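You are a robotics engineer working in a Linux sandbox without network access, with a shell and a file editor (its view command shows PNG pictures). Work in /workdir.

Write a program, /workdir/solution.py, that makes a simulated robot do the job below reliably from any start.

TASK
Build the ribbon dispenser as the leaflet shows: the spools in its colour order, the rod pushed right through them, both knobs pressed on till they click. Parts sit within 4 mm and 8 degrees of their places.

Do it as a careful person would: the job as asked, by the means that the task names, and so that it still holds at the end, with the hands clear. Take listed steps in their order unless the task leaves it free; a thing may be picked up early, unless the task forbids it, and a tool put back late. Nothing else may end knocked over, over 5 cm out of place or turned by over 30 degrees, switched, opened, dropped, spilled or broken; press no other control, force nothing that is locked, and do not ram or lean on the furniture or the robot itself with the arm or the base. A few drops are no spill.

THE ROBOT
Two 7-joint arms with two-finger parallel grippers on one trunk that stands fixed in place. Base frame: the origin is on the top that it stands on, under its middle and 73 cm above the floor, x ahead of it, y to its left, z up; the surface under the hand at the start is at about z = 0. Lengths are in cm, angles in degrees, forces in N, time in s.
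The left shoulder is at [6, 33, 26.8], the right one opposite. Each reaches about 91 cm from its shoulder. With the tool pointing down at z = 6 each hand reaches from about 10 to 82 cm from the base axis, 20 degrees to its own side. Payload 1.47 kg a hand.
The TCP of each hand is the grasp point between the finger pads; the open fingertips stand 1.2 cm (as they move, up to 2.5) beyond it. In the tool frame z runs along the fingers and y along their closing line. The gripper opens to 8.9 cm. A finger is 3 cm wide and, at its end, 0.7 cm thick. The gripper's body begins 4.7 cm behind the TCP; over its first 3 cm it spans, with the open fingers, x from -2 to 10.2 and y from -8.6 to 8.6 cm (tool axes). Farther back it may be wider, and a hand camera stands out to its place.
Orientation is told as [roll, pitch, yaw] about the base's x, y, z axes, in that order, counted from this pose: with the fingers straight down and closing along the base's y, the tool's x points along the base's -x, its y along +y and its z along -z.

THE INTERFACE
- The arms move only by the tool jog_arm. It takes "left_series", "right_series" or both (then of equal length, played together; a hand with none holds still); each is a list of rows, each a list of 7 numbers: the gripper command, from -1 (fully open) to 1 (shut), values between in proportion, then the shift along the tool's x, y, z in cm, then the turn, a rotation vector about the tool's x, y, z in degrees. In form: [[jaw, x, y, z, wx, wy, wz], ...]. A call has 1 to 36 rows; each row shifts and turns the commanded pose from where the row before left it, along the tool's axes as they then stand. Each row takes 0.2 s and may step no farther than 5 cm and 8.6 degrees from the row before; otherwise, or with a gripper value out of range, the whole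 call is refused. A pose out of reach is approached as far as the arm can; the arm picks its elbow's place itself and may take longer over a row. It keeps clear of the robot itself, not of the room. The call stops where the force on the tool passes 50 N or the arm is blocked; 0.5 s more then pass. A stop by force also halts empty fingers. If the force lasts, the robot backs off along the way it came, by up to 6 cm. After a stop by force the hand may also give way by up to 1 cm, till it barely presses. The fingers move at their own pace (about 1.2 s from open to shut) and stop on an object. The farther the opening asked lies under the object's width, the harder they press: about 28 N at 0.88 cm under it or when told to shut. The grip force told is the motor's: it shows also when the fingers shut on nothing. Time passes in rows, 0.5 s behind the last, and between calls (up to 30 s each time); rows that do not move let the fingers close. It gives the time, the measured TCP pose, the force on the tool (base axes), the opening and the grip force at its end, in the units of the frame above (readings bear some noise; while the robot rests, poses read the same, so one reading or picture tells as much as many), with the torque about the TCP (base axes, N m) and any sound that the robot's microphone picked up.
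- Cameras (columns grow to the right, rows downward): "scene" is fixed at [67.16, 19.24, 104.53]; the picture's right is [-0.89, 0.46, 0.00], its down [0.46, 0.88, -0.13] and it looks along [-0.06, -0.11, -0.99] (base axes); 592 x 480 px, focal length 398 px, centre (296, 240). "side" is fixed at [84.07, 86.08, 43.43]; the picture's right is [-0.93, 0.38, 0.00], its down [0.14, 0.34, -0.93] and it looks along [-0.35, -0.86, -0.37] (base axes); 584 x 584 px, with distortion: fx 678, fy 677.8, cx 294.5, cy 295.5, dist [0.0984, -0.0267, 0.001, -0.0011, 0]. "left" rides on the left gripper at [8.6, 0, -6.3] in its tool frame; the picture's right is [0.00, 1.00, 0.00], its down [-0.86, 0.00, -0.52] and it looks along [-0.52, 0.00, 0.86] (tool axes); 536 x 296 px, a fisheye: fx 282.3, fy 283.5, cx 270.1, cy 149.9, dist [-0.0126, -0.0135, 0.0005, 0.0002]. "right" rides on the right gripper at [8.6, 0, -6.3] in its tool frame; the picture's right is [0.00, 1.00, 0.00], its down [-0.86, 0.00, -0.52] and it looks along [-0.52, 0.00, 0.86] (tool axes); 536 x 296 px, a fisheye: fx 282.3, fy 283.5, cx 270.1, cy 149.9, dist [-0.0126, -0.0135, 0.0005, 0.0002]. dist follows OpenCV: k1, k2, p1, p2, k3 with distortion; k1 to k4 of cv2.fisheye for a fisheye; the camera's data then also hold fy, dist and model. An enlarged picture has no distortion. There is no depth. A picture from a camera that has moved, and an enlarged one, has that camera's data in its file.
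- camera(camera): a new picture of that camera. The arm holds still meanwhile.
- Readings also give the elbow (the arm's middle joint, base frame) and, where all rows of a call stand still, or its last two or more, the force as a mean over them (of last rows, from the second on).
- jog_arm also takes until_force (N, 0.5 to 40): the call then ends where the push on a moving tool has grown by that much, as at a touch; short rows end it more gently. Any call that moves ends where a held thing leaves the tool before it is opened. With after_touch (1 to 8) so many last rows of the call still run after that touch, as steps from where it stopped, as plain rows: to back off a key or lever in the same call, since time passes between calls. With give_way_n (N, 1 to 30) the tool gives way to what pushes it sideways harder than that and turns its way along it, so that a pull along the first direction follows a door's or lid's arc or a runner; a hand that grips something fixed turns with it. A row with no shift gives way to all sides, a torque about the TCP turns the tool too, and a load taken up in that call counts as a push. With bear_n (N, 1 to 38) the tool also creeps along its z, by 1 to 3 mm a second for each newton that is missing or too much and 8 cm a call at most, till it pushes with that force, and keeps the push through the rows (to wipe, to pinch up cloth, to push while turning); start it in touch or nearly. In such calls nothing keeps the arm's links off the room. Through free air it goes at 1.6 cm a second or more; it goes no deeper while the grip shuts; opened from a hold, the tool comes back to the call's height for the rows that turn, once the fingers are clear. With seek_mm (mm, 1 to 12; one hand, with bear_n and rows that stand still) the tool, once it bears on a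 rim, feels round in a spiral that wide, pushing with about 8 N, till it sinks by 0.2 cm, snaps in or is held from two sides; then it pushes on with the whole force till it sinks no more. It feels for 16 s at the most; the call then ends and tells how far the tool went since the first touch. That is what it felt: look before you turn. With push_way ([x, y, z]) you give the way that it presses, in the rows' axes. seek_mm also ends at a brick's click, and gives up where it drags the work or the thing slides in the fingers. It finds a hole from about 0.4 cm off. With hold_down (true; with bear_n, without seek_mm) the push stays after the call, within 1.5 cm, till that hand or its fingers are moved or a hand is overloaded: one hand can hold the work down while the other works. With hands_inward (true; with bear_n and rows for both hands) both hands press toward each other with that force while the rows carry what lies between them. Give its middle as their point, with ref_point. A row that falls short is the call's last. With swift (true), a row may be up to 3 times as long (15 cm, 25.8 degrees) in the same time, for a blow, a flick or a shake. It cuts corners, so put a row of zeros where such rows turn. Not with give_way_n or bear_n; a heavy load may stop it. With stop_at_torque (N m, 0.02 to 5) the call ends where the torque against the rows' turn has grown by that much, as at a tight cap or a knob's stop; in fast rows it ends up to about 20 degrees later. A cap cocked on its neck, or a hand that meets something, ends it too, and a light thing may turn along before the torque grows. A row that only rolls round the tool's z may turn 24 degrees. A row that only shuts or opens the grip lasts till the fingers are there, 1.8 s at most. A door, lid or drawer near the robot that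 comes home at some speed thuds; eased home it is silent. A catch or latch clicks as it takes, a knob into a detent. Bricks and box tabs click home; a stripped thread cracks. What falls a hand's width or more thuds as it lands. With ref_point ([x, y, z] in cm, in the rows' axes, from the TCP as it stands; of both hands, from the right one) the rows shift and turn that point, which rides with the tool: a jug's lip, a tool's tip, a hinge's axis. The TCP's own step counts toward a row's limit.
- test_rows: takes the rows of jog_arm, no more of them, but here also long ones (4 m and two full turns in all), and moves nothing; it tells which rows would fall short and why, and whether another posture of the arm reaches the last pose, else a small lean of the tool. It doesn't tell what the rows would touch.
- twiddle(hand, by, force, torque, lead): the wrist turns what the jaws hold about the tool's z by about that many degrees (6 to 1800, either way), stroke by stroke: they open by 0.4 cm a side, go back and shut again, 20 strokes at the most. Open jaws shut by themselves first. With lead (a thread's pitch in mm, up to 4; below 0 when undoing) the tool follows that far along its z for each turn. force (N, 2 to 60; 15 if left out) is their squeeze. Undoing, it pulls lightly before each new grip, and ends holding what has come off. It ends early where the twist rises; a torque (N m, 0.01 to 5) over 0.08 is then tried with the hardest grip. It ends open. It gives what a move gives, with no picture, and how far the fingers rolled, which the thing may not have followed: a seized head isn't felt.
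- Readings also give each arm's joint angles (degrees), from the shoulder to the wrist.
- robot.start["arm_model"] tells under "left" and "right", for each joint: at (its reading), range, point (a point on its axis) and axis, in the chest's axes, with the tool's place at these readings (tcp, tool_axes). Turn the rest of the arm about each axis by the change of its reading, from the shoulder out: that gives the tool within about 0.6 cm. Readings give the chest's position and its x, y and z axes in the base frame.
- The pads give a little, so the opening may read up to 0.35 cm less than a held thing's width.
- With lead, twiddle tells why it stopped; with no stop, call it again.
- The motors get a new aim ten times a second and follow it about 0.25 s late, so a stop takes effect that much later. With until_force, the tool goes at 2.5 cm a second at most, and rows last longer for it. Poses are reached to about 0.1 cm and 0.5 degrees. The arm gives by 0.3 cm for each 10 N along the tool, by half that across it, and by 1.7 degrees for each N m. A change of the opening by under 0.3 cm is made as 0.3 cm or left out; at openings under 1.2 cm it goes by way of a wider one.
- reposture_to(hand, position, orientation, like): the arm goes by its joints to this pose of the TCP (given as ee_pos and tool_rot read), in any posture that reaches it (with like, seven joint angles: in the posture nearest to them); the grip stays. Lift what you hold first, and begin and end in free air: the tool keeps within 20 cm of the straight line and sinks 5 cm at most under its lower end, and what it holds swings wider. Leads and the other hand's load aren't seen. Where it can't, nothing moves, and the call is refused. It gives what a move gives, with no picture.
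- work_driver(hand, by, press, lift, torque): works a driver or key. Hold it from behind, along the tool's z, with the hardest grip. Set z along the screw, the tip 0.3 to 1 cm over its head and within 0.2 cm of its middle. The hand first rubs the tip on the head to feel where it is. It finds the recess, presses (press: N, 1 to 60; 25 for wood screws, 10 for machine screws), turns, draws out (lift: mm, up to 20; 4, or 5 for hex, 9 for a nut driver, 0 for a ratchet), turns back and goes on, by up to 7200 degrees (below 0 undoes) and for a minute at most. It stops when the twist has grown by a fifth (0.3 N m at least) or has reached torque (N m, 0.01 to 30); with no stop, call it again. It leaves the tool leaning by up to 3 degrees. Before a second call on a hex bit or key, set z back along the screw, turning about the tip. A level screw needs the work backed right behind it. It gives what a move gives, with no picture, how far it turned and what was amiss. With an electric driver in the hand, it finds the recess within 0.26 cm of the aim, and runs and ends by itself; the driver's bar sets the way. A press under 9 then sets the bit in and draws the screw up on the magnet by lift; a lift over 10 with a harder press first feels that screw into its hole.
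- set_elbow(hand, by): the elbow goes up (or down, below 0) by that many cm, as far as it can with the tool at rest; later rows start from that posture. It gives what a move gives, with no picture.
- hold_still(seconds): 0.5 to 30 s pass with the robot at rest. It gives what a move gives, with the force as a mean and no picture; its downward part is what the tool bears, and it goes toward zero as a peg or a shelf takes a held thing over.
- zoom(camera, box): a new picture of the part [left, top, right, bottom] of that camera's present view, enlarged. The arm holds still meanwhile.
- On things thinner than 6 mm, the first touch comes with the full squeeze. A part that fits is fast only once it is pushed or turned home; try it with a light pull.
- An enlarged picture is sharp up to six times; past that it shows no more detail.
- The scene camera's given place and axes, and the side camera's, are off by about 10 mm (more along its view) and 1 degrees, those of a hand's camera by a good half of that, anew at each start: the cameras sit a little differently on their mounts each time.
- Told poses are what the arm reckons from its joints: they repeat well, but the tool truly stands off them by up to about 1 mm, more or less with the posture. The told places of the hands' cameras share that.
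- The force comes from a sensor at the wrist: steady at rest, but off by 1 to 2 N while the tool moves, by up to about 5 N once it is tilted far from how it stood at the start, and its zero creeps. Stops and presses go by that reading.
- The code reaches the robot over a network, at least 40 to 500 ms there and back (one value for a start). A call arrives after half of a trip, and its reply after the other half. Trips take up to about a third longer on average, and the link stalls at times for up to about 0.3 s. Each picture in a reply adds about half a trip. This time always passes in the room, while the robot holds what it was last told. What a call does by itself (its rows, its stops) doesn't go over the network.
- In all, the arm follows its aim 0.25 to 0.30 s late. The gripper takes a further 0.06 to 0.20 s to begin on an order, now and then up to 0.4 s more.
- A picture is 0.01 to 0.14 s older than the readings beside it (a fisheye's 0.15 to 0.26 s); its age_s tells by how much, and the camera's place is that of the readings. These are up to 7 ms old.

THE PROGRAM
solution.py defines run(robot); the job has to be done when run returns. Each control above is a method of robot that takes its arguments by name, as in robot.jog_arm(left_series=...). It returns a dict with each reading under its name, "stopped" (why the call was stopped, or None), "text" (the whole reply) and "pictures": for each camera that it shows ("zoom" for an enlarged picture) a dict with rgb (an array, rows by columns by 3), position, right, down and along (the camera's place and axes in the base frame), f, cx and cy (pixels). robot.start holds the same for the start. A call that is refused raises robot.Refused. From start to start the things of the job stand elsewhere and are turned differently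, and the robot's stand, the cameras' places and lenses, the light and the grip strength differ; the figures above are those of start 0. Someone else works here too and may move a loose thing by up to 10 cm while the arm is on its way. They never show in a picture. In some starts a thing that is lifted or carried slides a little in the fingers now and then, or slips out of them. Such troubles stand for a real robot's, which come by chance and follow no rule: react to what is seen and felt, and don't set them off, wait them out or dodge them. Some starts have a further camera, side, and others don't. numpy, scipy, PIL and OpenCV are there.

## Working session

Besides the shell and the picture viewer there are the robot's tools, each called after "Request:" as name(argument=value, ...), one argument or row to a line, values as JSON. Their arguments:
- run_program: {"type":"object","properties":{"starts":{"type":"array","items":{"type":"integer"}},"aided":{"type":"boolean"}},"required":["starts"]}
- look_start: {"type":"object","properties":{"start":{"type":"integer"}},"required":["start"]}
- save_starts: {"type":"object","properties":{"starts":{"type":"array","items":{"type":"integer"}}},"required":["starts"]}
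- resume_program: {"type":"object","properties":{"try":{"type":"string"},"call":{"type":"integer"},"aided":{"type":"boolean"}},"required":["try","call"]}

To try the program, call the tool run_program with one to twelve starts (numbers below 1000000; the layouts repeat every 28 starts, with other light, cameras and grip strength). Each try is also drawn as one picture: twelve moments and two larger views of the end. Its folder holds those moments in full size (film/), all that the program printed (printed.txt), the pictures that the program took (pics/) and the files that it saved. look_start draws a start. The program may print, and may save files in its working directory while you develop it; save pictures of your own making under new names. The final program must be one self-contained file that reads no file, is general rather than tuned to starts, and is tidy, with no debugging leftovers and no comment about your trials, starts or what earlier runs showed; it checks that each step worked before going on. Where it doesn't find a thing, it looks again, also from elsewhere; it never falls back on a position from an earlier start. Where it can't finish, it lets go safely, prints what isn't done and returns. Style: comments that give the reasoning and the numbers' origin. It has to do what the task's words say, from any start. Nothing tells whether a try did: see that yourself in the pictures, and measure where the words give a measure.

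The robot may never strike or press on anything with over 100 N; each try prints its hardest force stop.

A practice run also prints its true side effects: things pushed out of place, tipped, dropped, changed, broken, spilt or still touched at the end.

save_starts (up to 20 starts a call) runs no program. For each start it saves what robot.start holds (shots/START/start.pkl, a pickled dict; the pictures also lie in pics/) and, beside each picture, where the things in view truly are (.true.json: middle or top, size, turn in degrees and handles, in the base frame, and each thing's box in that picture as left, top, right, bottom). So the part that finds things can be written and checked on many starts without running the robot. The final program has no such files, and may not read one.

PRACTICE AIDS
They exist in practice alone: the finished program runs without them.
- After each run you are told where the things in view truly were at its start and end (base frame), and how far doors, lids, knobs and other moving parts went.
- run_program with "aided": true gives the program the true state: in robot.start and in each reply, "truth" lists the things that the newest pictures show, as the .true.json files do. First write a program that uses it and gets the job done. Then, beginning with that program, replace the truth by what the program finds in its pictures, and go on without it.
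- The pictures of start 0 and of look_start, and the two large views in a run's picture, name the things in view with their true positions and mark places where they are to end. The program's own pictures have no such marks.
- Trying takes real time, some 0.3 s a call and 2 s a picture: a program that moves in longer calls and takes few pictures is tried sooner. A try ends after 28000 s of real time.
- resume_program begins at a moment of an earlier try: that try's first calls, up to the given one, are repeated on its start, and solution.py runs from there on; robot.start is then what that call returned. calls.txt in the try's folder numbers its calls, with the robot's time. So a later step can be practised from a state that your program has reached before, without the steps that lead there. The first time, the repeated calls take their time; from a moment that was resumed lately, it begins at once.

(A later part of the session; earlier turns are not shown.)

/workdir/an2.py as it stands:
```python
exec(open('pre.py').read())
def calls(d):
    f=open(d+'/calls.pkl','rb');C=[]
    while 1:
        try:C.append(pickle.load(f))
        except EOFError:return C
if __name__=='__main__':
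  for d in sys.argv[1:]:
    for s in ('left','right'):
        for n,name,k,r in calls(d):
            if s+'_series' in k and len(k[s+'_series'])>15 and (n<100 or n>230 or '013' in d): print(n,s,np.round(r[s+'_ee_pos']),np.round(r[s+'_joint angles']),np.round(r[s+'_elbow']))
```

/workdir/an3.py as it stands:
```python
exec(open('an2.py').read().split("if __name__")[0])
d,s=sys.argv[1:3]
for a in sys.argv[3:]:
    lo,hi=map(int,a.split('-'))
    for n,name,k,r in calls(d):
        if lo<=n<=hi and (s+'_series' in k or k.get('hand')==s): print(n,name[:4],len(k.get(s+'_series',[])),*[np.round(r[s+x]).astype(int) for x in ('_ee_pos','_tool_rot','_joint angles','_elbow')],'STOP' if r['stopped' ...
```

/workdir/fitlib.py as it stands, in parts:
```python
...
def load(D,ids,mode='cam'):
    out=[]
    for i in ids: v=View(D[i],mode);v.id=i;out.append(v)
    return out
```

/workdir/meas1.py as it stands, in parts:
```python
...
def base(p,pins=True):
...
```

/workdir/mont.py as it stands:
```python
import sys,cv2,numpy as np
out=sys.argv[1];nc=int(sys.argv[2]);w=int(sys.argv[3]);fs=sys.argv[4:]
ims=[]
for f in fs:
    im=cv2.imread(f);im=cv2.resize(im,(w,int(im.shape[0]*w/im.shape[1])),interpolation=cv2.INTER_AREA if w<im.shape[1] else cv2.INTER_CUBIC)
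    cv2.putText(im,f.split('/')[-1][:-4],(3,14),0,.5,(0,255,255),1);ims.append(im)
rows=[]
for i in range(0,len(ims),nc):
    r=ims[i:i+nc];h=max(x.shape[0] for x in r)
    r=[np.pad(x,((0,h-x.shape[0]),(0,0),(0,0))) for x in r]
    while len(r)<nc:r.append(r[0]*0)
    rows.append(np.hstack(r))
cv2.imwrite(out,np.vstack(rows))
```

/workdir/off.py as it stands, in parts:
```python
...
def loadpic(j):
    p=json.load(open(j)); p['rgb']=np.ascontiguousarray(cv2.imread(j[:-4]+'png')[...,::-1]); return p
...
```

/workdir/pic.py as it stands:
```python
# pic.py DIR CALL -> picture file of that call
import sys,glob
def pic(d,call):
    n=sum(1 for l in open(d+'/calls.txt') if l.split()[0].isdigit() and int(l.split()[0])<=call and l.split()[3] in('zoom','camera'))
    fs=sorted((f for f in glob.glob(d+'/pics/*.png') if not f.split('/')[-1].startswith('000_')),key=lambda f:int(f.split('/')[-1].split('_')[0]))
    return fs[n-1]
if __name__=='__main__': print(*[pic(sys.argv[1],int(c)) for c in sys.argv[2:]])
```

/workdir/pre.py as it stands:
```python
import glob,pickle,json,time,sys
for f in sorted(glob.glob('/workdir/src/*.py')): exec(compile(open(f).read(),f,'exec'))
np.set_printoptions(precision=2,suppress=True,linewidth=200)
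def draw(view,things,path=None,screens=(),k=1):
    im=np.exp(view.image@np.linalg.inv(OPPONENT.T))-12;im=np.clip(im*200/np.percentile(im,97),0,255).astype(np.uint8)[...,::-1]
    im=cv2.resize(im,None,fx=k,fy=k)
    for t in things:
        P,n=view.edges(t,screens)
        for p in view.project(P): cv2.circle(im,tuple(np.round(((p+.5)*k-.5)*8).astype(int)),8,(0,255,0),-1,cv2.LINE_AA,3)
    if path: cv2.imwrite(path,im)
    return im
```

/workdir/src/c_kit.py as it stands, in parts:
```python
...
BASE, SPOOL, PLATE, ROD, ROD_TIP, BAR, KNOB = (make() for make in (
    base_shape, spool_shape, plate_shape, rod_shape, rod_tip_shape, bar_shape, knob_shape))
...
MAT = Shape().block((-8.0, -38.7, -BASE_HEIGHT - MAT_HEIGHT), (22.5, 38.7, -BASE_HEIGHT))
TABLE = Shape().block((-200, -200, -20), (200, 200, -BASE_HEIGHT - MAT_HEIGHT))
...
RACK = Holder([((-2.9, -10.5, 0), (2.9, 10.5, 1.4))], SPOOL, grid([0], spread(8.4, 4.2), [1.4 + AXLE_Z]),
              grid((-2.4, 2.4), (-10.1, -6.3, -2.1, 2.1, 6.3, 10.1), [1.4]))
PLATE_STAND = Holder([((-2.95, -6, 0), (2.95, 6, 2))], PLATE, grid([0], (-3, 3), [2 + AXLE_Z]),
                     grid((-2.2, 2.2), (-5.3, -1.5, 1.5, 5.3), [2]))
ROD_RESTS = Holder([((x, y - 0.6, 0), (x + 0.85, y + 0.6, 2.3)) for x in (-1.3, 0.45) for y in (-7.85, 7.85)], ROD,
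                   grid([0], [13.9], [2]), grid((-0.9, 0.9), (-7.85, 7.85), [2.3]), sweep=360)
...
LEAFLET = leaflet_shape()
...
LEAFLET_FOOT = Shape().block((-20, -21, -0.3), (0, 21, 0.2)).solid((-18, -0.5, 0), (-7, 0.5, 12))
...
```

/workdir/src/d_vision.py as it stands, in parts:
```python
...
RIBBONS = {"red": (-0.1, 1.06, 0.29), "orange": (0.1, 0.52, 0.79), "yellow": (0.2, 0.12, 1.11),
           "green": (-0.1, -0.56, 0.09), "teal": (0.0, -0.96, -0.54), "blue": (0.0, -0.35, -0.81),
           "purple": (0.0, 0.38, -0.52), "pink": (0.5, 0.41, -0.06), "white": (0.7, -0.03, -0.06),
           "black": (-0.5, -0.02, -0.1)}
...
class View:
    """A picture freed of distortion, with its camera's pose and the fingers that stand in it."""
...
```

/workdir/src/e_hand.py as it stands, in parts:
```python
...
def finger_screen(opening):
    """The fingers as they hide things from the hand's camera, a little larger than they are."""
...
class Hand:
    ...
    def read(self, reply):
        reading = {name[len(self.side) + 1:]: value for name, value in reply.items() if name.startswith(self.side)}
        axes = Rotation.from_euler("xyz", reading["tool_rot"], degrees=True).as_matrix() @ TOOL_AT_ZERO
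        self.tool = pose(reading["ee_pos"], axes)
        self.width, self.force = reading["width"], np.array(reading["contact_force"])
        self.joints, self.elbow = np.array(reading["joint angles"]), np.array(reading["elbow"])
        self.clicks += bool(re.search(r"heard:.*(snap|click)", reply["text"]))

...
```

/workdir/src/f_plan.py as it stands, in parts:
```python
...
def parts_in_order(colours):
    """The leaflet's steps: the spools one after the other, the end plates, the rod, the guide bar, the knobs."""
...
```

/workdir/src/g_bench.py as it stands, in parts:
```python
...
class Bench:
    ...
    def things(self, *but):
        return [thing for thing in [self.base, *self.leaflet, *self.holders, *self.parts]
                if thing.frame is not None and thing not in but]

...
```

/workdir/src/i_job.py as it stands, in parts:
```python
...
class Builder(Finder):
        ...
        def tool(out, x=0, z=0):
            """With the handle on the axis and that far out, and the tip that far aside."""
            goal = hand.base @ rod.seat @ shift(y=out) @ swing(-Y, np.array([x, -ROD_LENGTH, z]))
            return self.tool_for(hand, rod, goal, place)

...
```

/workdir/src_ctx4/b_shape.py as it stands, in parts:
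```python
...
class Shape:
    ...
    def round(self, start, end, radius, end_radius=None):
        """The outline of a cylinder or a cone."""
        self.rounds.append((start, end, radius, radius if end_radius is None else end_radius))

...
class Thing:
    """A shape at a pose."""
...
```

Request:
run_program(
  starts=[2,4,6,9],
  aided=true,
)

```text
start 2: the program ran to its end; ended at 869 s after 531 calls; force stops 0; side effects: none; picture: runs/020_start2/film.png
truly, at the start (base frame, cm): dispenser end plate middle [44.0, -32.0, 4.7], turned 90.0 degrees; dispenser end plate middle [44.0, -26.0, 4.7], turned 90.0 degrees; red ribbon spool middle [57.2, -24.8, 4.0], turned 90.0 degrees; orange ribbon spool middle [57.3, 25.0, 4.0], turned 90.0 degrees; yellow ribbon spool middle [57.2, -33.2, 4.0], turned 90.0 degrees; green ribbon spool middle [57.3, 16.6, 4.0], turned 90.0 degrees; teal ribbon spool middle [57.2, -20.6, 4.0], turned 90.0 degrees; blue ribbon spool middle [57.3, 33.4, 4.0], turned 90.0 degrees; purple ribbon spool middle [57.2, -37.4, 4.0], turned 90.0 degrees; pink ribbon spool middle [57.3, 29.2, 4.0], turned 90.0 degrees; white ribbon spool middle [57.2, -29.0, 4.0], turned 90.0 degrees; black ribbon spool middle [57.3, 20.8, 4.0], turned 90.0 degrees; dispenser rod middle [53.9, -2.1, 3.1], turned 90.0 degrees; ribbon guide bar middle [60.0, -2.0, 1.6], turned 90.0 degrees; push-on knob middle [48.0, 20.0, 2.0], turned 90.0 degrees; push-on knob middle [48.0, 27.0, 2.0], turned 90.0 degrees
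truly, at the end (base frame, cm): dispenser end plate middle [44.0, -32.0, 4.7], turned 90.0 degrees; dispenser end plate middle [41.2, -14.8, 4.9], turned 90.0 degrees; red ribbon spool middle [41.0, -12.6, 4.8], turned -90.0 degrees; orange ribbon spool middle [41.0, -10.3, 4.8], turned 90.0 degrees; yellow ribbon spool middle [57.2, -33.2, 4.0], turned 90.0 degrees; green ribbon spool middle [57.7, 16.6, 4.0], turned 90.0 degrees; teal ribbon spool middle [57.7, -20.6, 4.0], turned 90.0 degrees; blue ribbon spool middle [57.3, 33.4, 4.0], turned 90.0 degrees; purple ribbon spool middle [57.2, -37.4, 4.0], turned 90.0 degrees; pink ribbon spool middle [57.3, 29.2, 4.0], turned 90.0 degrees; white ribbon spool middle [57.2, -29.0, 4.0], turned 90.0 degrees; black ribbon spool middle [57.3, 20.8, 4.0], turned 90.0 degrees; dispenser rod middle [53.9, -2.1, 3.1], turned 90.0 degrees; ribbon guide bar middle [46.3, -2.0, 4.1], turned 90.0 degrees; push-on knob middle [51.8, 7.1, 2.0], turned 109.0 degrees; push-on knob middle [48.0, 27.0, 2.0], turned 90.0 degrees
red spool: staged
orange spool: staged
orange spool: the orange spool isn't in its place yet
first end plate: staged
first knob: staged
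first knob: no grasp for the first knob
first knob: no grasp for the first knob
first knob: no grasp for the first knob
first knob: no grasp for the first knob
first knob: no grasp for the first knob
first knob: no grasp for the first knob
LOST the first knob can't be put in its place

start 4: the program ran to its end; ended at 990 s after 583 calls; force stops 0; side effects: none; picture: runs/020_start4/film.png
truly, at the start (base frame, cm): dispenser end plate middle [44.0, -32.0, 4.7], turned 90.0 degrees; dispenser end plate middle [44.0, -26.0, 4.7], turned 90.0 degrees; red ribbon spool middle [57.2, -24.8, 4.0], turned 90.0 degrees; orange ribbon spool middle [57.3, 25.0, 4.0], turned 90.0 degrees; yellow ribbon spool middle [57.2, -33.2, 4.0], turned 90.0 degrees; green ribbon spool middle [57.3, 16.6, 4.0], turned 90.0 degrees; teal ribbon spool middle [57.2, -20.6, 4.0], turned 90.0 degrees; blue ribbon spool middle [57.3, 33.4, 4.0], turned 90.0 degrees; purple ribbon spool middle [57.2, -37.4, 4.0], turned 90.0 degrees; pink ribbon spool middle [57.3, 29.2, 4.0], turned 90.0 degrees; white ribbon spool middle [57.2, -29.0, 4.0], turned 90.0 degrees; black ribbon spool middle [57.3, 20.8, 4.0], turned 90.0 degrees; dispenser rod middle [53.9, -2.1, 3.1], turned 90.0 degrees; ribbon guide bar middle [60.0, -2.0, 1.6], turned 90.0 degrees; push-on knob middle [48.0, 20.0, 2.0], turned 90.0 degrees; push-on knob middle [48.0, 27.0, 2.0], turned 90.0 degrees
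truly, at the end (base frame, cm): dispenser end plate middle [42.4, -19.6, 2.3], turned -97.0 degrees; dispenser end plate middle [44.0, -26.0, 4.7], turned 90.0 degrees; red ribbon spool middle [41.1, -12.6, 4.8], turned 90.0 degrees; orange ribbon spool middle [41.1, -10.3, 4.8], turned 90.0 degrees; yellow ribbon spool middle [57.2, -33.2, 4.0], turned 90.0 degrees; green ribbon spool middle [57.3, 16.6, 4.0], turned 90.0 degrees; teal ribbon spool middle [57.4, -20.6, 4.0], turned 90.0 degrees; blue ribbon spool middle [57.3, 33.4, 4.0], turned 90.0 degrees; purple ribbon spool middle [57.2, -37.4, 4.0], turned 90.0 degrees; pink ribbon spool middle [57.3, 29.2, 4.0], turned 90.0 degrees; white ribbon spool middle [57.2, -29.0, 4.0], turned 90.0 degrees; black ribbon spool middle [57.3, 20.8, 4.0], turned 90.0 degrees; dispenser rod middle [54.0, -2.1, 3.1], turned 90.0 degrees; ribbon guide bar middle [46.2, -2.0, 4.1], turned 90.0 degrees; push-on knob middle [48.0, 20.0, 2.0], turned 90.0 degrees; push-on knob middle [51.7, 10.0, 2.0], turned 138.0 degrees
red spool: staged
red spool: the red spool isn't in its place yet
orange spool: staged
first end plate: staged
first end plate: no grasp for the first end plate
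first end plate: no grasp for the first end plate
first end plate: no grasp for the first end plate
first end plate: no grasp for the first end plate
first end plate: no grasp for the first end plate
first end plate: no grasp for the first end plate
LOST the first end plate can't be put in its place
first knob: staged
first knob: no grasp for the first knob
first knob: no grasp for the first knob
first knob: no grasp for the first knob
first knob: no grasp for the first knob
first knob: no grasp for the first knob
first knob: no grasp for the first knob
LOST the first knob can't be put in its place

start 6: the program ran to its end; ended at 1281 s after 787 calls; force stops 0; side effects: pressed on window with the arm or base; picture: runs/020_start6/film.png
truly, at the start (base frame, cm): dispenser end plate middle [44.0, -32.0, 4.7], turned 90.0 degrees; dispenser end plate middle [44.0, -26.0, 4.7], turned 90.0 degrees; red ribbon spool middle [57.2, -24.8, 4.0], turned 90.0 degrees; orange ribbon spool middle [57.3, 25.0, 4.0], turned 90.0 degrees; yellow ribbon spool middle [57.2, -33.2, 4.0], turned 90.0 degrees; green ribbon spool middle [57.3, 16.6, 4.0], turned 90.0 degrees; teal ribbon spool middle [57.2, -20.6, 4.0], turned 90.0 degrees; blue ribbon spool middle [57.3, 33.4, 4.0], turned 90.0 degrees; purple ribbon spool middle [57.2, -37.4, 4.0], turned 90.0 degrees; pink ribbon spool middle [57.3, 29.2, 4.0], turned 90.0 degrees; white ribbon spool middle [57.2, -29.0, 4.0], turned 90.0 degrees; black ribbon spool middle [57.3, 20.8, 4.0], turned 90.0 degrees; dispenser rod middle [53.9, -2.1, 3.1], turned 90.0 degrees; ribbon guide bar middle [60.0, -2.0, 1.6], turned 90.0 degrees; push-on knob middle [48.0, 20.0, 2.0], turned 90.0 degrees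; push-on knob middle [48.0, 27.0, 2.0], turned 90.0 degrees
truly, at the end (base frame, cm): dispenser end plate middle [41.0, -14.8, 4.9], turned 90.0 degrees; dispenser end plate middle [44.0, -26.0, 4.7], turned 90.0 degrees; red ribbon spool middle [41.2, -12.6, 4.8], turned 90.0 degrees; orange ribbon spool middle [41.0, -10.3, 4.8], turned 90.0 degrees; yellow ribbon spool middle [57.2, -33.2, 4.0], turned 90.0 degrees; green ribbon spool middle [57.4, 16.6, 4.0], turned 91.0 degrees; teal ribbon spool middle [57.2, -20.6, 4.0], turned 90.0 degrees; blue ribbon spool middle [57.3, 33.4, 4.0], turned 90.0 degrees; purple ribbon spool middle [57.2, -37.4, 4.0], turned 90.0 degrees; pink ribbon spool middle [57.3, 29.2, 4.0], turned 90.0 degrees; white ribbon spool middle [57.2, -29.0, 4.0], turned 90.0 degrees; black ribbon spool middle [57.3, 20.8, 4.0], turned 90.0 degrees; dispenser rod middle [53.9, -2.1, 3.1], turned 90.0 degrees; ribbon guide bar middle [46.3, -2.1, 4.1], turned 90.0 degrees; push-on knob middle [46.7, -3.1, 5.5], turned 72.0 degrees; push-on knob middle [48.0, 27.0, 2.0], turned 90.0 degrees
red spool: staged
orange spool: staged
first end plate: staged
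first knob: staged
first knob: the right arm fell short: stopped in row 5 (right hand): the arm was blocked (forearm on something outside); the commanded pose is now the measured one
first knob: the right arm fell short: stopped in row 6 (right hand): the arm was blocked (upper arm on something outside); the commanded pose is now the measured one
LOST the right arm fell short: stopped in row 7 (right hand): the arm was blocked; the commanded pose is now the measured one

start 9: the program ran to its end; ended at 2237 s after 1424 calls; force stops 0; side effects: none; picture: runs/020_start9/film.png
truly, at the start (base frame, cm): dispenser end plate middle [44.0, -32.0, 4.7], turned 90.0 degrees; dispenser end plate middle [44.0, -26.0, 4.7], turned 90.0 degrees; red ribbon spool middle [57.2, -24.8, 4.0], turned 90.0 degrees; orange ribbon spool middle [57.3, 25.0, 4.0], turned 90.0 degrees; yellow ribbon spool middle [57.2, -33.2, 4.0], turned 90.0 degrees; green ribbon spool middle [57.3, 16.6, 4.0], turned 90.0 degrees; teal ribbon spool middle [57.2, -20.6, 4.0], turned 90.0 degrees; blue ribbon spool middle [57.3, 33.4, 4.0], turned 90.0 degrees; purple ribbon spool middle [57.2, -37.4, 4.0], turned 90.0 degrees; pink ribbon spool middle [57.3, 29.2, 4.0], turned 90.0 degrees; white ribbon spool middle [57.2, -29.0, 4.0], turned 90.0 degrees; black ribbon spool middle [57.3, 20.8, 4.0], turned 90.0 degrees; dispenser rod middle [53.9, -2.1, 3.1], turned 90.0 degrees; ribbon guide bar middle [60.0, -2.0, 1.6], turned 90.0 degrees; push-on knob middle [48.0, 20.0, 2.0], turned 90.0 degrees; push-on knob middle [48.0, 27.0, 2.0], turned 90.0 degrees
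truly, at the end (base frame, cm): dispenser end plate middle [44.0, -29.3, 4.0], turned -90.0 degrees; dispenser end plate middle [44.0, -25.9, 4.7], turned 90.0 degrees; red ribbon spool middle [41.0, -12.7, 4.8], turned 89.0 degrees; orange ribbon spool middle [41.0, -10.3, 4.8], turned 90.0 degrees; yellow ribbon spool middle [57.2, -33.2, 4.0], turned 90.0 degrees; green ribbon spool middle [57.2, 16.6, 4.0], turned 90.0 degrees; teal ribbon spool middle [57.4, -20.5, 4.0], turned 90.0 degrees; blue ribbon spool middle [57.3, 33.4, 4.0], turned 90.0 degrees; purple ribbon spool middle [57.2, -37.4, 4.0], turned 90.0 degrees; pink ribbon spool middle [57.3, 29.2, 4.0], turned 90.0 degrees; white ribbon spool middle [57.2, -29.0, 4.0], turned 90.0 degrees; black ribbon spool middle [57.3, 20.8, 4.0], turned 90.0 degrees; dispenser rod middle [53.9, -2.1, 3.1], turned 90.0 degrees; ribbon guide bar middle [46.3, -2.1, 4.1], turned 90.0 degrees; push-on knob middle [52.6, 13.3, 2.0], turned 144.0 degrees; push-on knob middle [48.0, 27.0, 2.0], turned 90.0 degrees
red spool: staged
red spool: the held part isn't seen between the fingers
orange spool: staged
orange spool: the orange spool isn't in its place yet
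first end plate: staged
first end plate: the first end plate isn't in its place yet
first end plate: the first end plate doesn't go in
LOST the first end plate is nowhere to be seen
first knob: staged
first knob: no grasp for the first knob
first knob: no grasp for the first knob
first knob: no grasp for the first knob
first knob: no grasp for the first knob
first knob: no grasp for the first knob
first knob: no grasp for the first knob
LOST the first knob can't be put in its place
```

```bash
cd /workdir; for s in 2 4 6 9; do echo "--- $s"; grep -v "hardest\|repostured\|   press\|eased" runs/020_start$s/log.txt | sed -n '/DROP first knob/,/== first knob 2/p' | grep -v "colours\|search\|leaflet" | cut -c1-170 | head -12; done; echo; grep -v "hardest\|repostured\|   press\|eased" runs/020_start9/log.txt | sed -n '/DROP first end/,/== first end plate 4/p' | grep -v "colours\|search\|leaflet\|hover\| load\| base" | cut -c1-150 | head -32
```

```text
--- 2
DROP first knob [5.98 4.87 7.01] call 401
TRUTH push-on knob [10.71  9.1  -1.31] 109.0 88
TRUTH push-on knob [ 6.9  29.   -1.31] 90.0 0
MISHAP staged 403
== first knob 1 call 405 t 671.7
examine first knob 0.19 [ 6.28  5.67  3.52 36.69 11.75 29.55]
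examine first knob 0.78 [ 11.51   9.33  -1.3   75.45 -54.99 -56.3 ]
 off first knob 20.91 -2.38
MISHAP no grasp for the first knob 446
== first knob 2 call 447 t 731.9
--- 4
DROP first knob [5.93 5.29 7.04] call 464
TRUTH push-on knob [ 6.88 22.02 -1.34] 90.0 0
TRUTH push-on knob [10.58 12.02 -1.34] 138.0 88
MISHAP staged 466
== first knob 1 call 468 t 808.6
examine first knob 0.18 [ 6.22  5.74  3.53 36.29 11.45 29.5 ]
examine first knob 0.79 [ 10.13  11.26  -1.3   35.7  102.8  106.8 ]
 off first knob 24.16 -2.37
MISHAP no grasp for the first knob 507
== first knob 2 call 508 t 866.5
--- 6
DROP first knob [ 5.35 -6.6   6.97] call 375
TRUTH push-on knob [ 5.63 -1.04  2.11] 72.0 0
TRUTH push-on knob [ 6.91 29.06 -1.39] 90.0 0
MISHAP staged 377
== first knob 1 call 379 t 595.5
examine first knob 0.32 [ 3.88 -6.82  4.58 63.17 62.97 72.9 ]
examine first knob 0.39 [  5.04 -11.44   0.48  15.66  47.53 142.32]
examine first knob 0.19 [ 5.47 21.57 -1.78 66.95 66.94 70.74]
examine first knob 0.6 [  5.     1.76  -1.05 103.56 103.48  38.42]
examine first knob 0.2 [  0.22   1.66   0.78   2.06 127.05 125.62]
examine first knob 0.35 [-15.14   9.18  -0.92  63.81  81.46  77.88]
examine first knob 0.49 [11.87 34.27 -3.06 75.2  75.13 65.24]
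--- 9
DROP first knob [6.18 8.73 6.99] call 1305
TRUTH push-on knob [11.49 15.4  -1.28] 144.0 90
TRUTH push-on knob [ 6.87 29.1  -1.28] 90.0 0
MISHAP staged 1307
== first knob 1 call 1309 t 2069.0
examine first knob 0.32 [ 5.45  8.17  4.14 61.72 61.59 73.75]
examine first knob 0.76 [ 12.03  16.12  -1.26  86.96 -28.08 -28.01]
 off first knob 27.67 -2.36
MISHAP no grasp for the first knob 1349
== first knob 2 call 1350 t 2122.0

DROP first end plate [  1.29 -20.99  10.84] call 351
TRUTH dispenser end plate [ -0.63 -18.88  -0.78] -66.0 111
TRUTH dispenser end plate [  2.98 -23.97   1.42] 90.0 0
MISHAP staged 353
== first end plate 1 call 355 t 583.4
examine first end plate 0.11 [  1.2  -19.82  10.75  -0.56  -0.4   18.55]
examine first end plate 0.77 [  -0.73  -19.09   -0.72   17.13 -145.3  -100.95]
 off first end plate 7.61 -0.89
plan first end plate right 8.18 (([-19.75,  -7.9 ,   0.  ]), (-100.80667300530467)) (([-19.75,  -7.9 ,   0.  ]), (-100.80667300530467)) 4 2
plan first end plate right 8.5 (([-19.75,  -7.9 ,   0.  ]), (-100.80667300530467)) (([ 0.,  0., -0.]), (31.55218061595906)) 4 2
plan first end plate right 8.67 (([-19.75,  -7.9 ,   0.  ]), (-100.80667300530467)) (([ 0.,  0., -0.]), (81.55218061596463)) 3 4
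plan first end plate right 19.04 (([37.35, 44.37, -0.  ]), (82.67976836374356)) (([-32.  ,   0.05,   0.  ]), (59.620996437752495)) 12 10
measure first end plate 0.67 [ 40.42 -21.1    2.56] [-0.11 -0.01 -0.01 -0.08 -0.56  0.2 ]
 at False [-0.02 -0.04 -0.    0.16  0.09  0.2 ] [ 0.2 -0.5 -1. ]
 grip 5.59 [1.1 0.2 0.5]
 down False -0.01 [-0.    0.04  0.03 -0.31 -0.41 -0.14] [ 0.2 -1.1  1.9]
measure first end plate 0.7 [41.12 24.06  1.4 ] [ 0.06  0.02 -0.04 -0.13 -0.36 -0.02]
 off first end plate 40.71 -2.38
MISHAP the first end plate isn't in its place yet 419
== first end plate 2 call 420 t 683.5
examine first end plate 0.82 [ 0.03 26.13 -1.8  84.4  39.08 38.48]
 off first end plate 40.77 -2.29
plan first end plate right 19.11 (([38.05, 44.66, -0.  ]), (82.2028509317197)) (([-32.  ,   0.05,   0.  ]), (59.62312486593271)) 12 10
measure first end plate 0.7 [41.06 23.98  1.48] [-0.15 -0.    0.03 -0.02  0.8  -0.  ]
 at False [ 0.05  0.04 -0.02  0.06  0.04 -0.03] [ 0.  -0.2 -0.9]
 grip 5.59 [ 0.5  0.2 -0.4]
 down True 1.59 [-0.86 -0.03 -1.32  0.33 -0.02 -0.08] [-0.3  0.1 -0.1]
 pressed 1.6
 down True 1.6 [-0.89 -0.04 -1.31  0.12 -0.16  0.09] [-0.7  0.  -0.7]
 pressed 1.6
 down True 1.56 [-0.82 -0.01 -1.31 -0.26 -0.22 -0.15] [-0.6 -0.5 -1.4]
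 pressed 1.55
```

```bash
cd /workdir && grep -n "leant\|blocked" runs/020_start6/log.txt | cut -c1-200 | head -5; N=$(grep "leant\|blocked" runs/020_start6/log.txt | head -1 | sed 's/.*#\([0-9]*\) .*/\1/'); python3 an3.py runs/020_start6 right $((N-14))-$((N+3)); grep -v "hardest\|repostured" runs/020_start9/log.txt | sed -n '/== first end plate 2/,/== first end plate 3/p' | grep " load\|down\| base" | cut -c1-150 | head -24
```

```text
229:   #518 jog_arm the right forearm leant on something, up to 90 N / stopped in row 5 (right hand): the arm was blocked (forearm on something outside); the commanded pose is now the measured one
230:MISHAP the right arm fell short: stopped in row 5 (right hand): the arm was blocked (forearm on something outside); the commanded pose is now the measured one 518
264:   #648 jog_arm the right upper arm leant on something, up to 41 N / stopped in row 6 (right hand): the arm was blocked (upper arm on something outside); the commanded pose is now the measured one
265:MISHAP the right arm fell short: stopped in row 6 (right hand): the arm was blocked (upper arm on something outside); the commanded pose is now the measured one 648
300:   #782 jog_arm the right forearm leant on something, up to 97 N / stopped in row 7 (right hand): the arm was blocked; the commanded pose is now the measured one
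511 jog_ 9 [ 39 -44  26] [ 15  10 136] [-15 -25   6 136 -16  70  42] [ -1 -31  56] 
512 jog_ 9 [ 29 -38  13] [ 4 38 85] [-18 -32  38 163 -17  61 119] [ -5 -26  54] 
513 jog_ 2 [ 28 -37  12] [ 0 40 78] [-19 -31  43 164 -16  61 128] [ -4 -26  54] 
516 jog_ 9 [ 27 -39  16] [ 11  19 117] [ -5 -51  11 170 -15  64  73] [-13 -30  49] 
517 jog_ 9 [ 26 -41  16] [ -2   7 164] [ -2 -65 -25 173 -23  64  11] [-19 -34  43] 
518 jog_ 9 [ 27 -43  16] [  -8   10 -179] [  2 -64 -39 170 -27  63 -10] [-19 -37  43] STOP
519 jog_ 5 [ 26 -43  20] [  -8   10 -179] [  2 -68 -35 165 -23  72 -10] [-19 -37  42] 
520 jog_ 9 [ 46 -49  36] [  -1    1 -180] [ 25 -14 -42 106  -8  84 -15] [  4 -38  56] 
521 repo 0 [ 46 -49  36] [  -1    1 -180] [  0 -11 -20 106  -3  83 -20] [  5 -35  56] 
 load 0.72 [-0.16  0.06  0.   -0.    2.22 -0.02] 0.78 [-0.21  0.07  0.08 -0.05  0.44 -0.01] 5.59
 base 0.43 332 [ 0.08  0.01 -0.  ] 0.66 [ 0.1  -0.12  0.  ]
 down True 1.59 [-0.86 -0.03 -1.32  0.33 -0.02 -0.08] [-0.3  0.1 -0.1]
 load 0.81 [-0.08  0.01  0.   -0.01  0.81  0.  ] 0.81 [-0.09  0.01  0.03 -0.01 -0.11 -0.  ] 5.59
 load 0.76 [-0.03  0.    0.   -0.01  0.25  0.01] 0.76 [-0.01  0.    0.03 -0.02 -0.64  0.01] 5.59
 base 0.62 338 [-0.02 -0.   -0.  ] 0.62 [-0.02 -0.   -0.  ]
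 down True 1.6 [-0.89 -0.04 -1.31  0.12 -0.16  0.09] [-0.7  0.  -0.7]
 load 0.75 [-0.   0.  -0.  -0.  -0.4  0. ] 0.78 [ 0.03 -0.    0.05 -0.   -2.06  0.  ] 5.59
 load 0.78 [-0.02  0.    0.   -0.    0.14  0.  ] 0.79 [ 0.    0.    0.03 -0.01 -0.78  0.  ] 5.59
 base 0.59 388 [-0.02 -0.01  0.  ] 0.59 [-0.02 -0.02 -0.  ]
 down True 1.56 [-0.82 -0.01 -1.31 -0.26 -0.22 -0.15] [-0.6 -0.5 -1.4]
 load 0.73 [ 0.02 -0.   -0.   -0.01 -0.41  0.  ] 0.78 [ 0.08 -0.01  0.18  0.   -6.    0.  ] 5.59
 load 0.7 [-0.02  0.    0.   -0.    0.18  0.  ] 0.7 [-0.03  0.    0.03 -0.   -0.42  0.  ] 5.59
 base 0.57 397 [ 0. -0. -0.] 0.57 [ 0. -0. -0.]
 down True 1.61 [-0.91  0.01 -1.34  0.06  0.26  0.18] [-1.   0.  -0.2]
 load 0.77 [ 0.01  0.   -0.   -0.   -0.21  0.  ] 0.8 [ 0.08 -0.    0.05 -0.   -2.29  0.  ] 5.59
 load 0.75 [ 0.01 -0.    0.   -0.01 -0.07  0.01] 0.75 [-0.   -0.    0.02 -0.01 -0.46  0.01] 5.59
 base 0.61 337 [-0.02  0.01  0.  ] 0.61 [-0.02  0.01  0.  ]
 down True 1.58 [-0.88  0.02 -1.31 -0.2  -0.02 -0.17] [-0.1 -0.3 -0.2]
 load 0.76 [ 0.01  0.    0.   -0.01 -0.15  0.  ] 0.78 [ 0.08 -0.    0.05 -0.01 -2.26  0.01] 5.59
 load 0.81 [-0.    0.    0.   -0.01  0.13  0.  ] 0.81 [-0.01  0.    0.03 -0.   -0.56  0.  ] 5.59
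 base 0.64 381 [ 0.04  0.01 -0.  ] 0.65 [ 0.04  0.01 -0.  ]
 down True 1.6 [-0.89  0.05 -1.32  0.07 -0.04  0.25] [-0.5  0.  -0.4]
 load 0.79 [-0.01 -0.01  0.    0.   -0.09  0.  ] 0.79 [ 0.   -0.01  0.07  0.   -2.21  0.  ] 5.59
```

```bash
cd /workdir && cat >> off.py <<'EOF'
def states(d):
    f=open(d+'/views.pkl','rb');C={}
    while 1:
        try: n,side,s=pickle.load(f); C[n]=(side,s)
        except EOFError:return C
class FakeRobot:
    def __init__(s,n): s.start=pickle.load(open(f'/workdir/shots/{n%28}/start.pkl','rb')); s.n=0
    def camera(s,camera): return s.start
def restore(b,s):
    b.base.frame=s['base']; b.ground=[Thing(MAT,s['base']),Thing(TABLE,s['base'])]; b.scene_fix=s['scene_fix']
    b.leaflet=[Thing((LEAFLET,LEAFLET_FOOT)[i%2],f) for i,f in enumerate(s['leaflet'])]
    b.holders=[Thing([RACK,PLATE_STAND,ROD_RESTS][i].shape,f) for i,f in s['holders']]
    b.parts=parts_in_order(list(RIBBONS))
    for p,x in zip(b.parts,s['parts']): p.frame,p.home,p.done=x
    for h,x in zip(b.hands,s['hands']):
        h.__dict__.update(x); h.load=x['load'] and Thing([SPOOL,PLATE,ROD,BAR,KNOB][x['load'][0]],x['load'][1])
def at(d,call):
    "builder, hand, view at a look of a logged run"
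    side,s=states(d)[call]; b=Builder(FakeRobot(int(d.split('start')[-1]))); restore(b,s)
    h=b.hands[side=='right']; p=loadpic(pic(d,call)[:-3]+'json')
    return b,h,View(p,h.tool@h.mount,h.tool,[Thing(finger_screen(round(h.width,1)),h.tool)],h.grey)
EOF
cat > t12.py <<'EOF'
exec(open('off.py').read())
d='runs/020_start9'
S=states(d); L=[n for n,(side,s) in S.items() if n>430 and s['hands'][1]['load']]
print(L[:8])
for k,n in enumerate((L[3],L[5])):
    b,h,v=at(d,n); held=Thing(PLATE,h.tool@h.load.frame)
    draw(v,[held,Thing(BASE,h.base)],f'v/k{k}.png',[held]+b.things(b.base))
EOF
python3 t12.py && python3 mont.py v/k.png 2 760 v/k0.png v/k1.png
```

```text
[454, 456, 464, 467, 469, 477, 480, 482]
```

View /workdir/v/k.png

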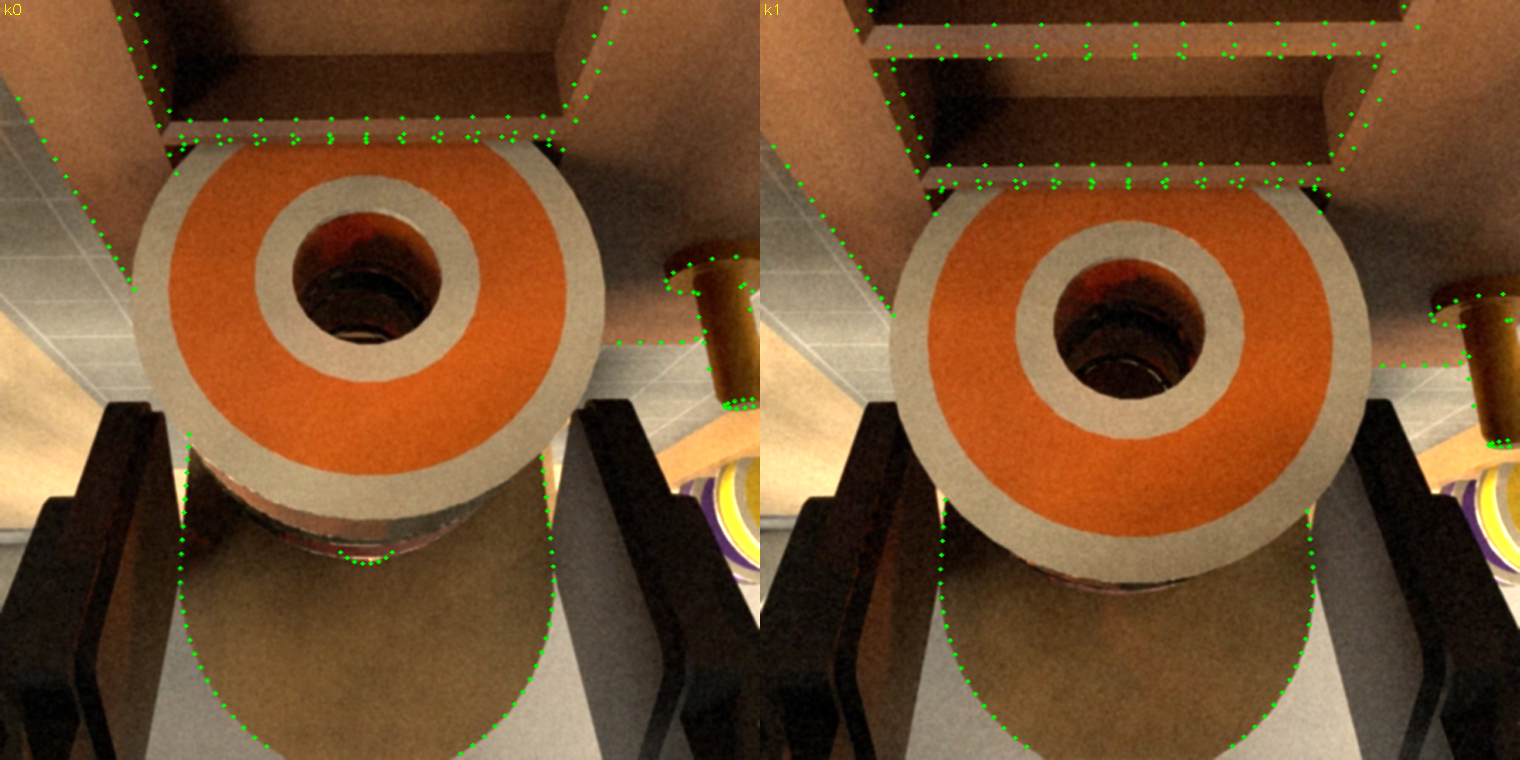

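```bash
cd /workdir && ls && wc -l src/*.py && cat build.sh ed.py
```

```text
a.py
an1.py
an2.py
an3.py
build.sh
dev_aided.py
dev_drop.py
dev_model.py
dev_probe.py
dev_res.py
dev_sc.py
dev_x.py
devlog.py
e1.py
e2.py
e3.py
e4.py
e5.py
e6.py
e7.py
ed.py
fitlib.py
lib.py
m.py
meas1.py
meas2.py
meas3.py
mkres.py
mont.py
off.py
p_base.pkl
pic.py
pics
pre.py
probe.py
runs
shots
solution.py
src
src_ctx4
src_old
start0
t1.py
t10.py
t11.py
t12.py
t2.py
t3.py
t4.py
t5.py
t6.py
t7.py
t8.py
t9.py
v
    86 src/a_geom.py
   140 src/b_shape.py
   166 src/c_kit.py
   291 src/d_vision.py
   296 src/e_hand.py
   122 src/f_plan.py
   176 src/g_bench.py
   241 src/h_find.py
   388 src/i_job.py
  1906 total
#!/bin/bash
# build.sh [devfile...]
python3 - "$@" <<'P'
import glob,sys
parts=[open(f).read().rstrip('\n') for f in sorted(glob.glob('src/*.py'))+sys.argv[1:]]
open('solution.py','w').write('\n\n\n'.join(parts)+'\n')
P
python3 -c "import ast;ast.parse(open('solution.py').read())"
def sub(f,a,b):
    f='/workdir/src/'+f; s=open(f).read(); assert s.count(a)==1,(f,a,s.count(a)); open(f,'w').write(s.replace(a,b))
def span(f,a,b,new):
    f='/workdir/src/'+f; s=open(f).read(); i=s.index(a); j=s.index(b,i+1) if b else len(s); open(f,'w').write(s[:i]+new+s[j:])
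```

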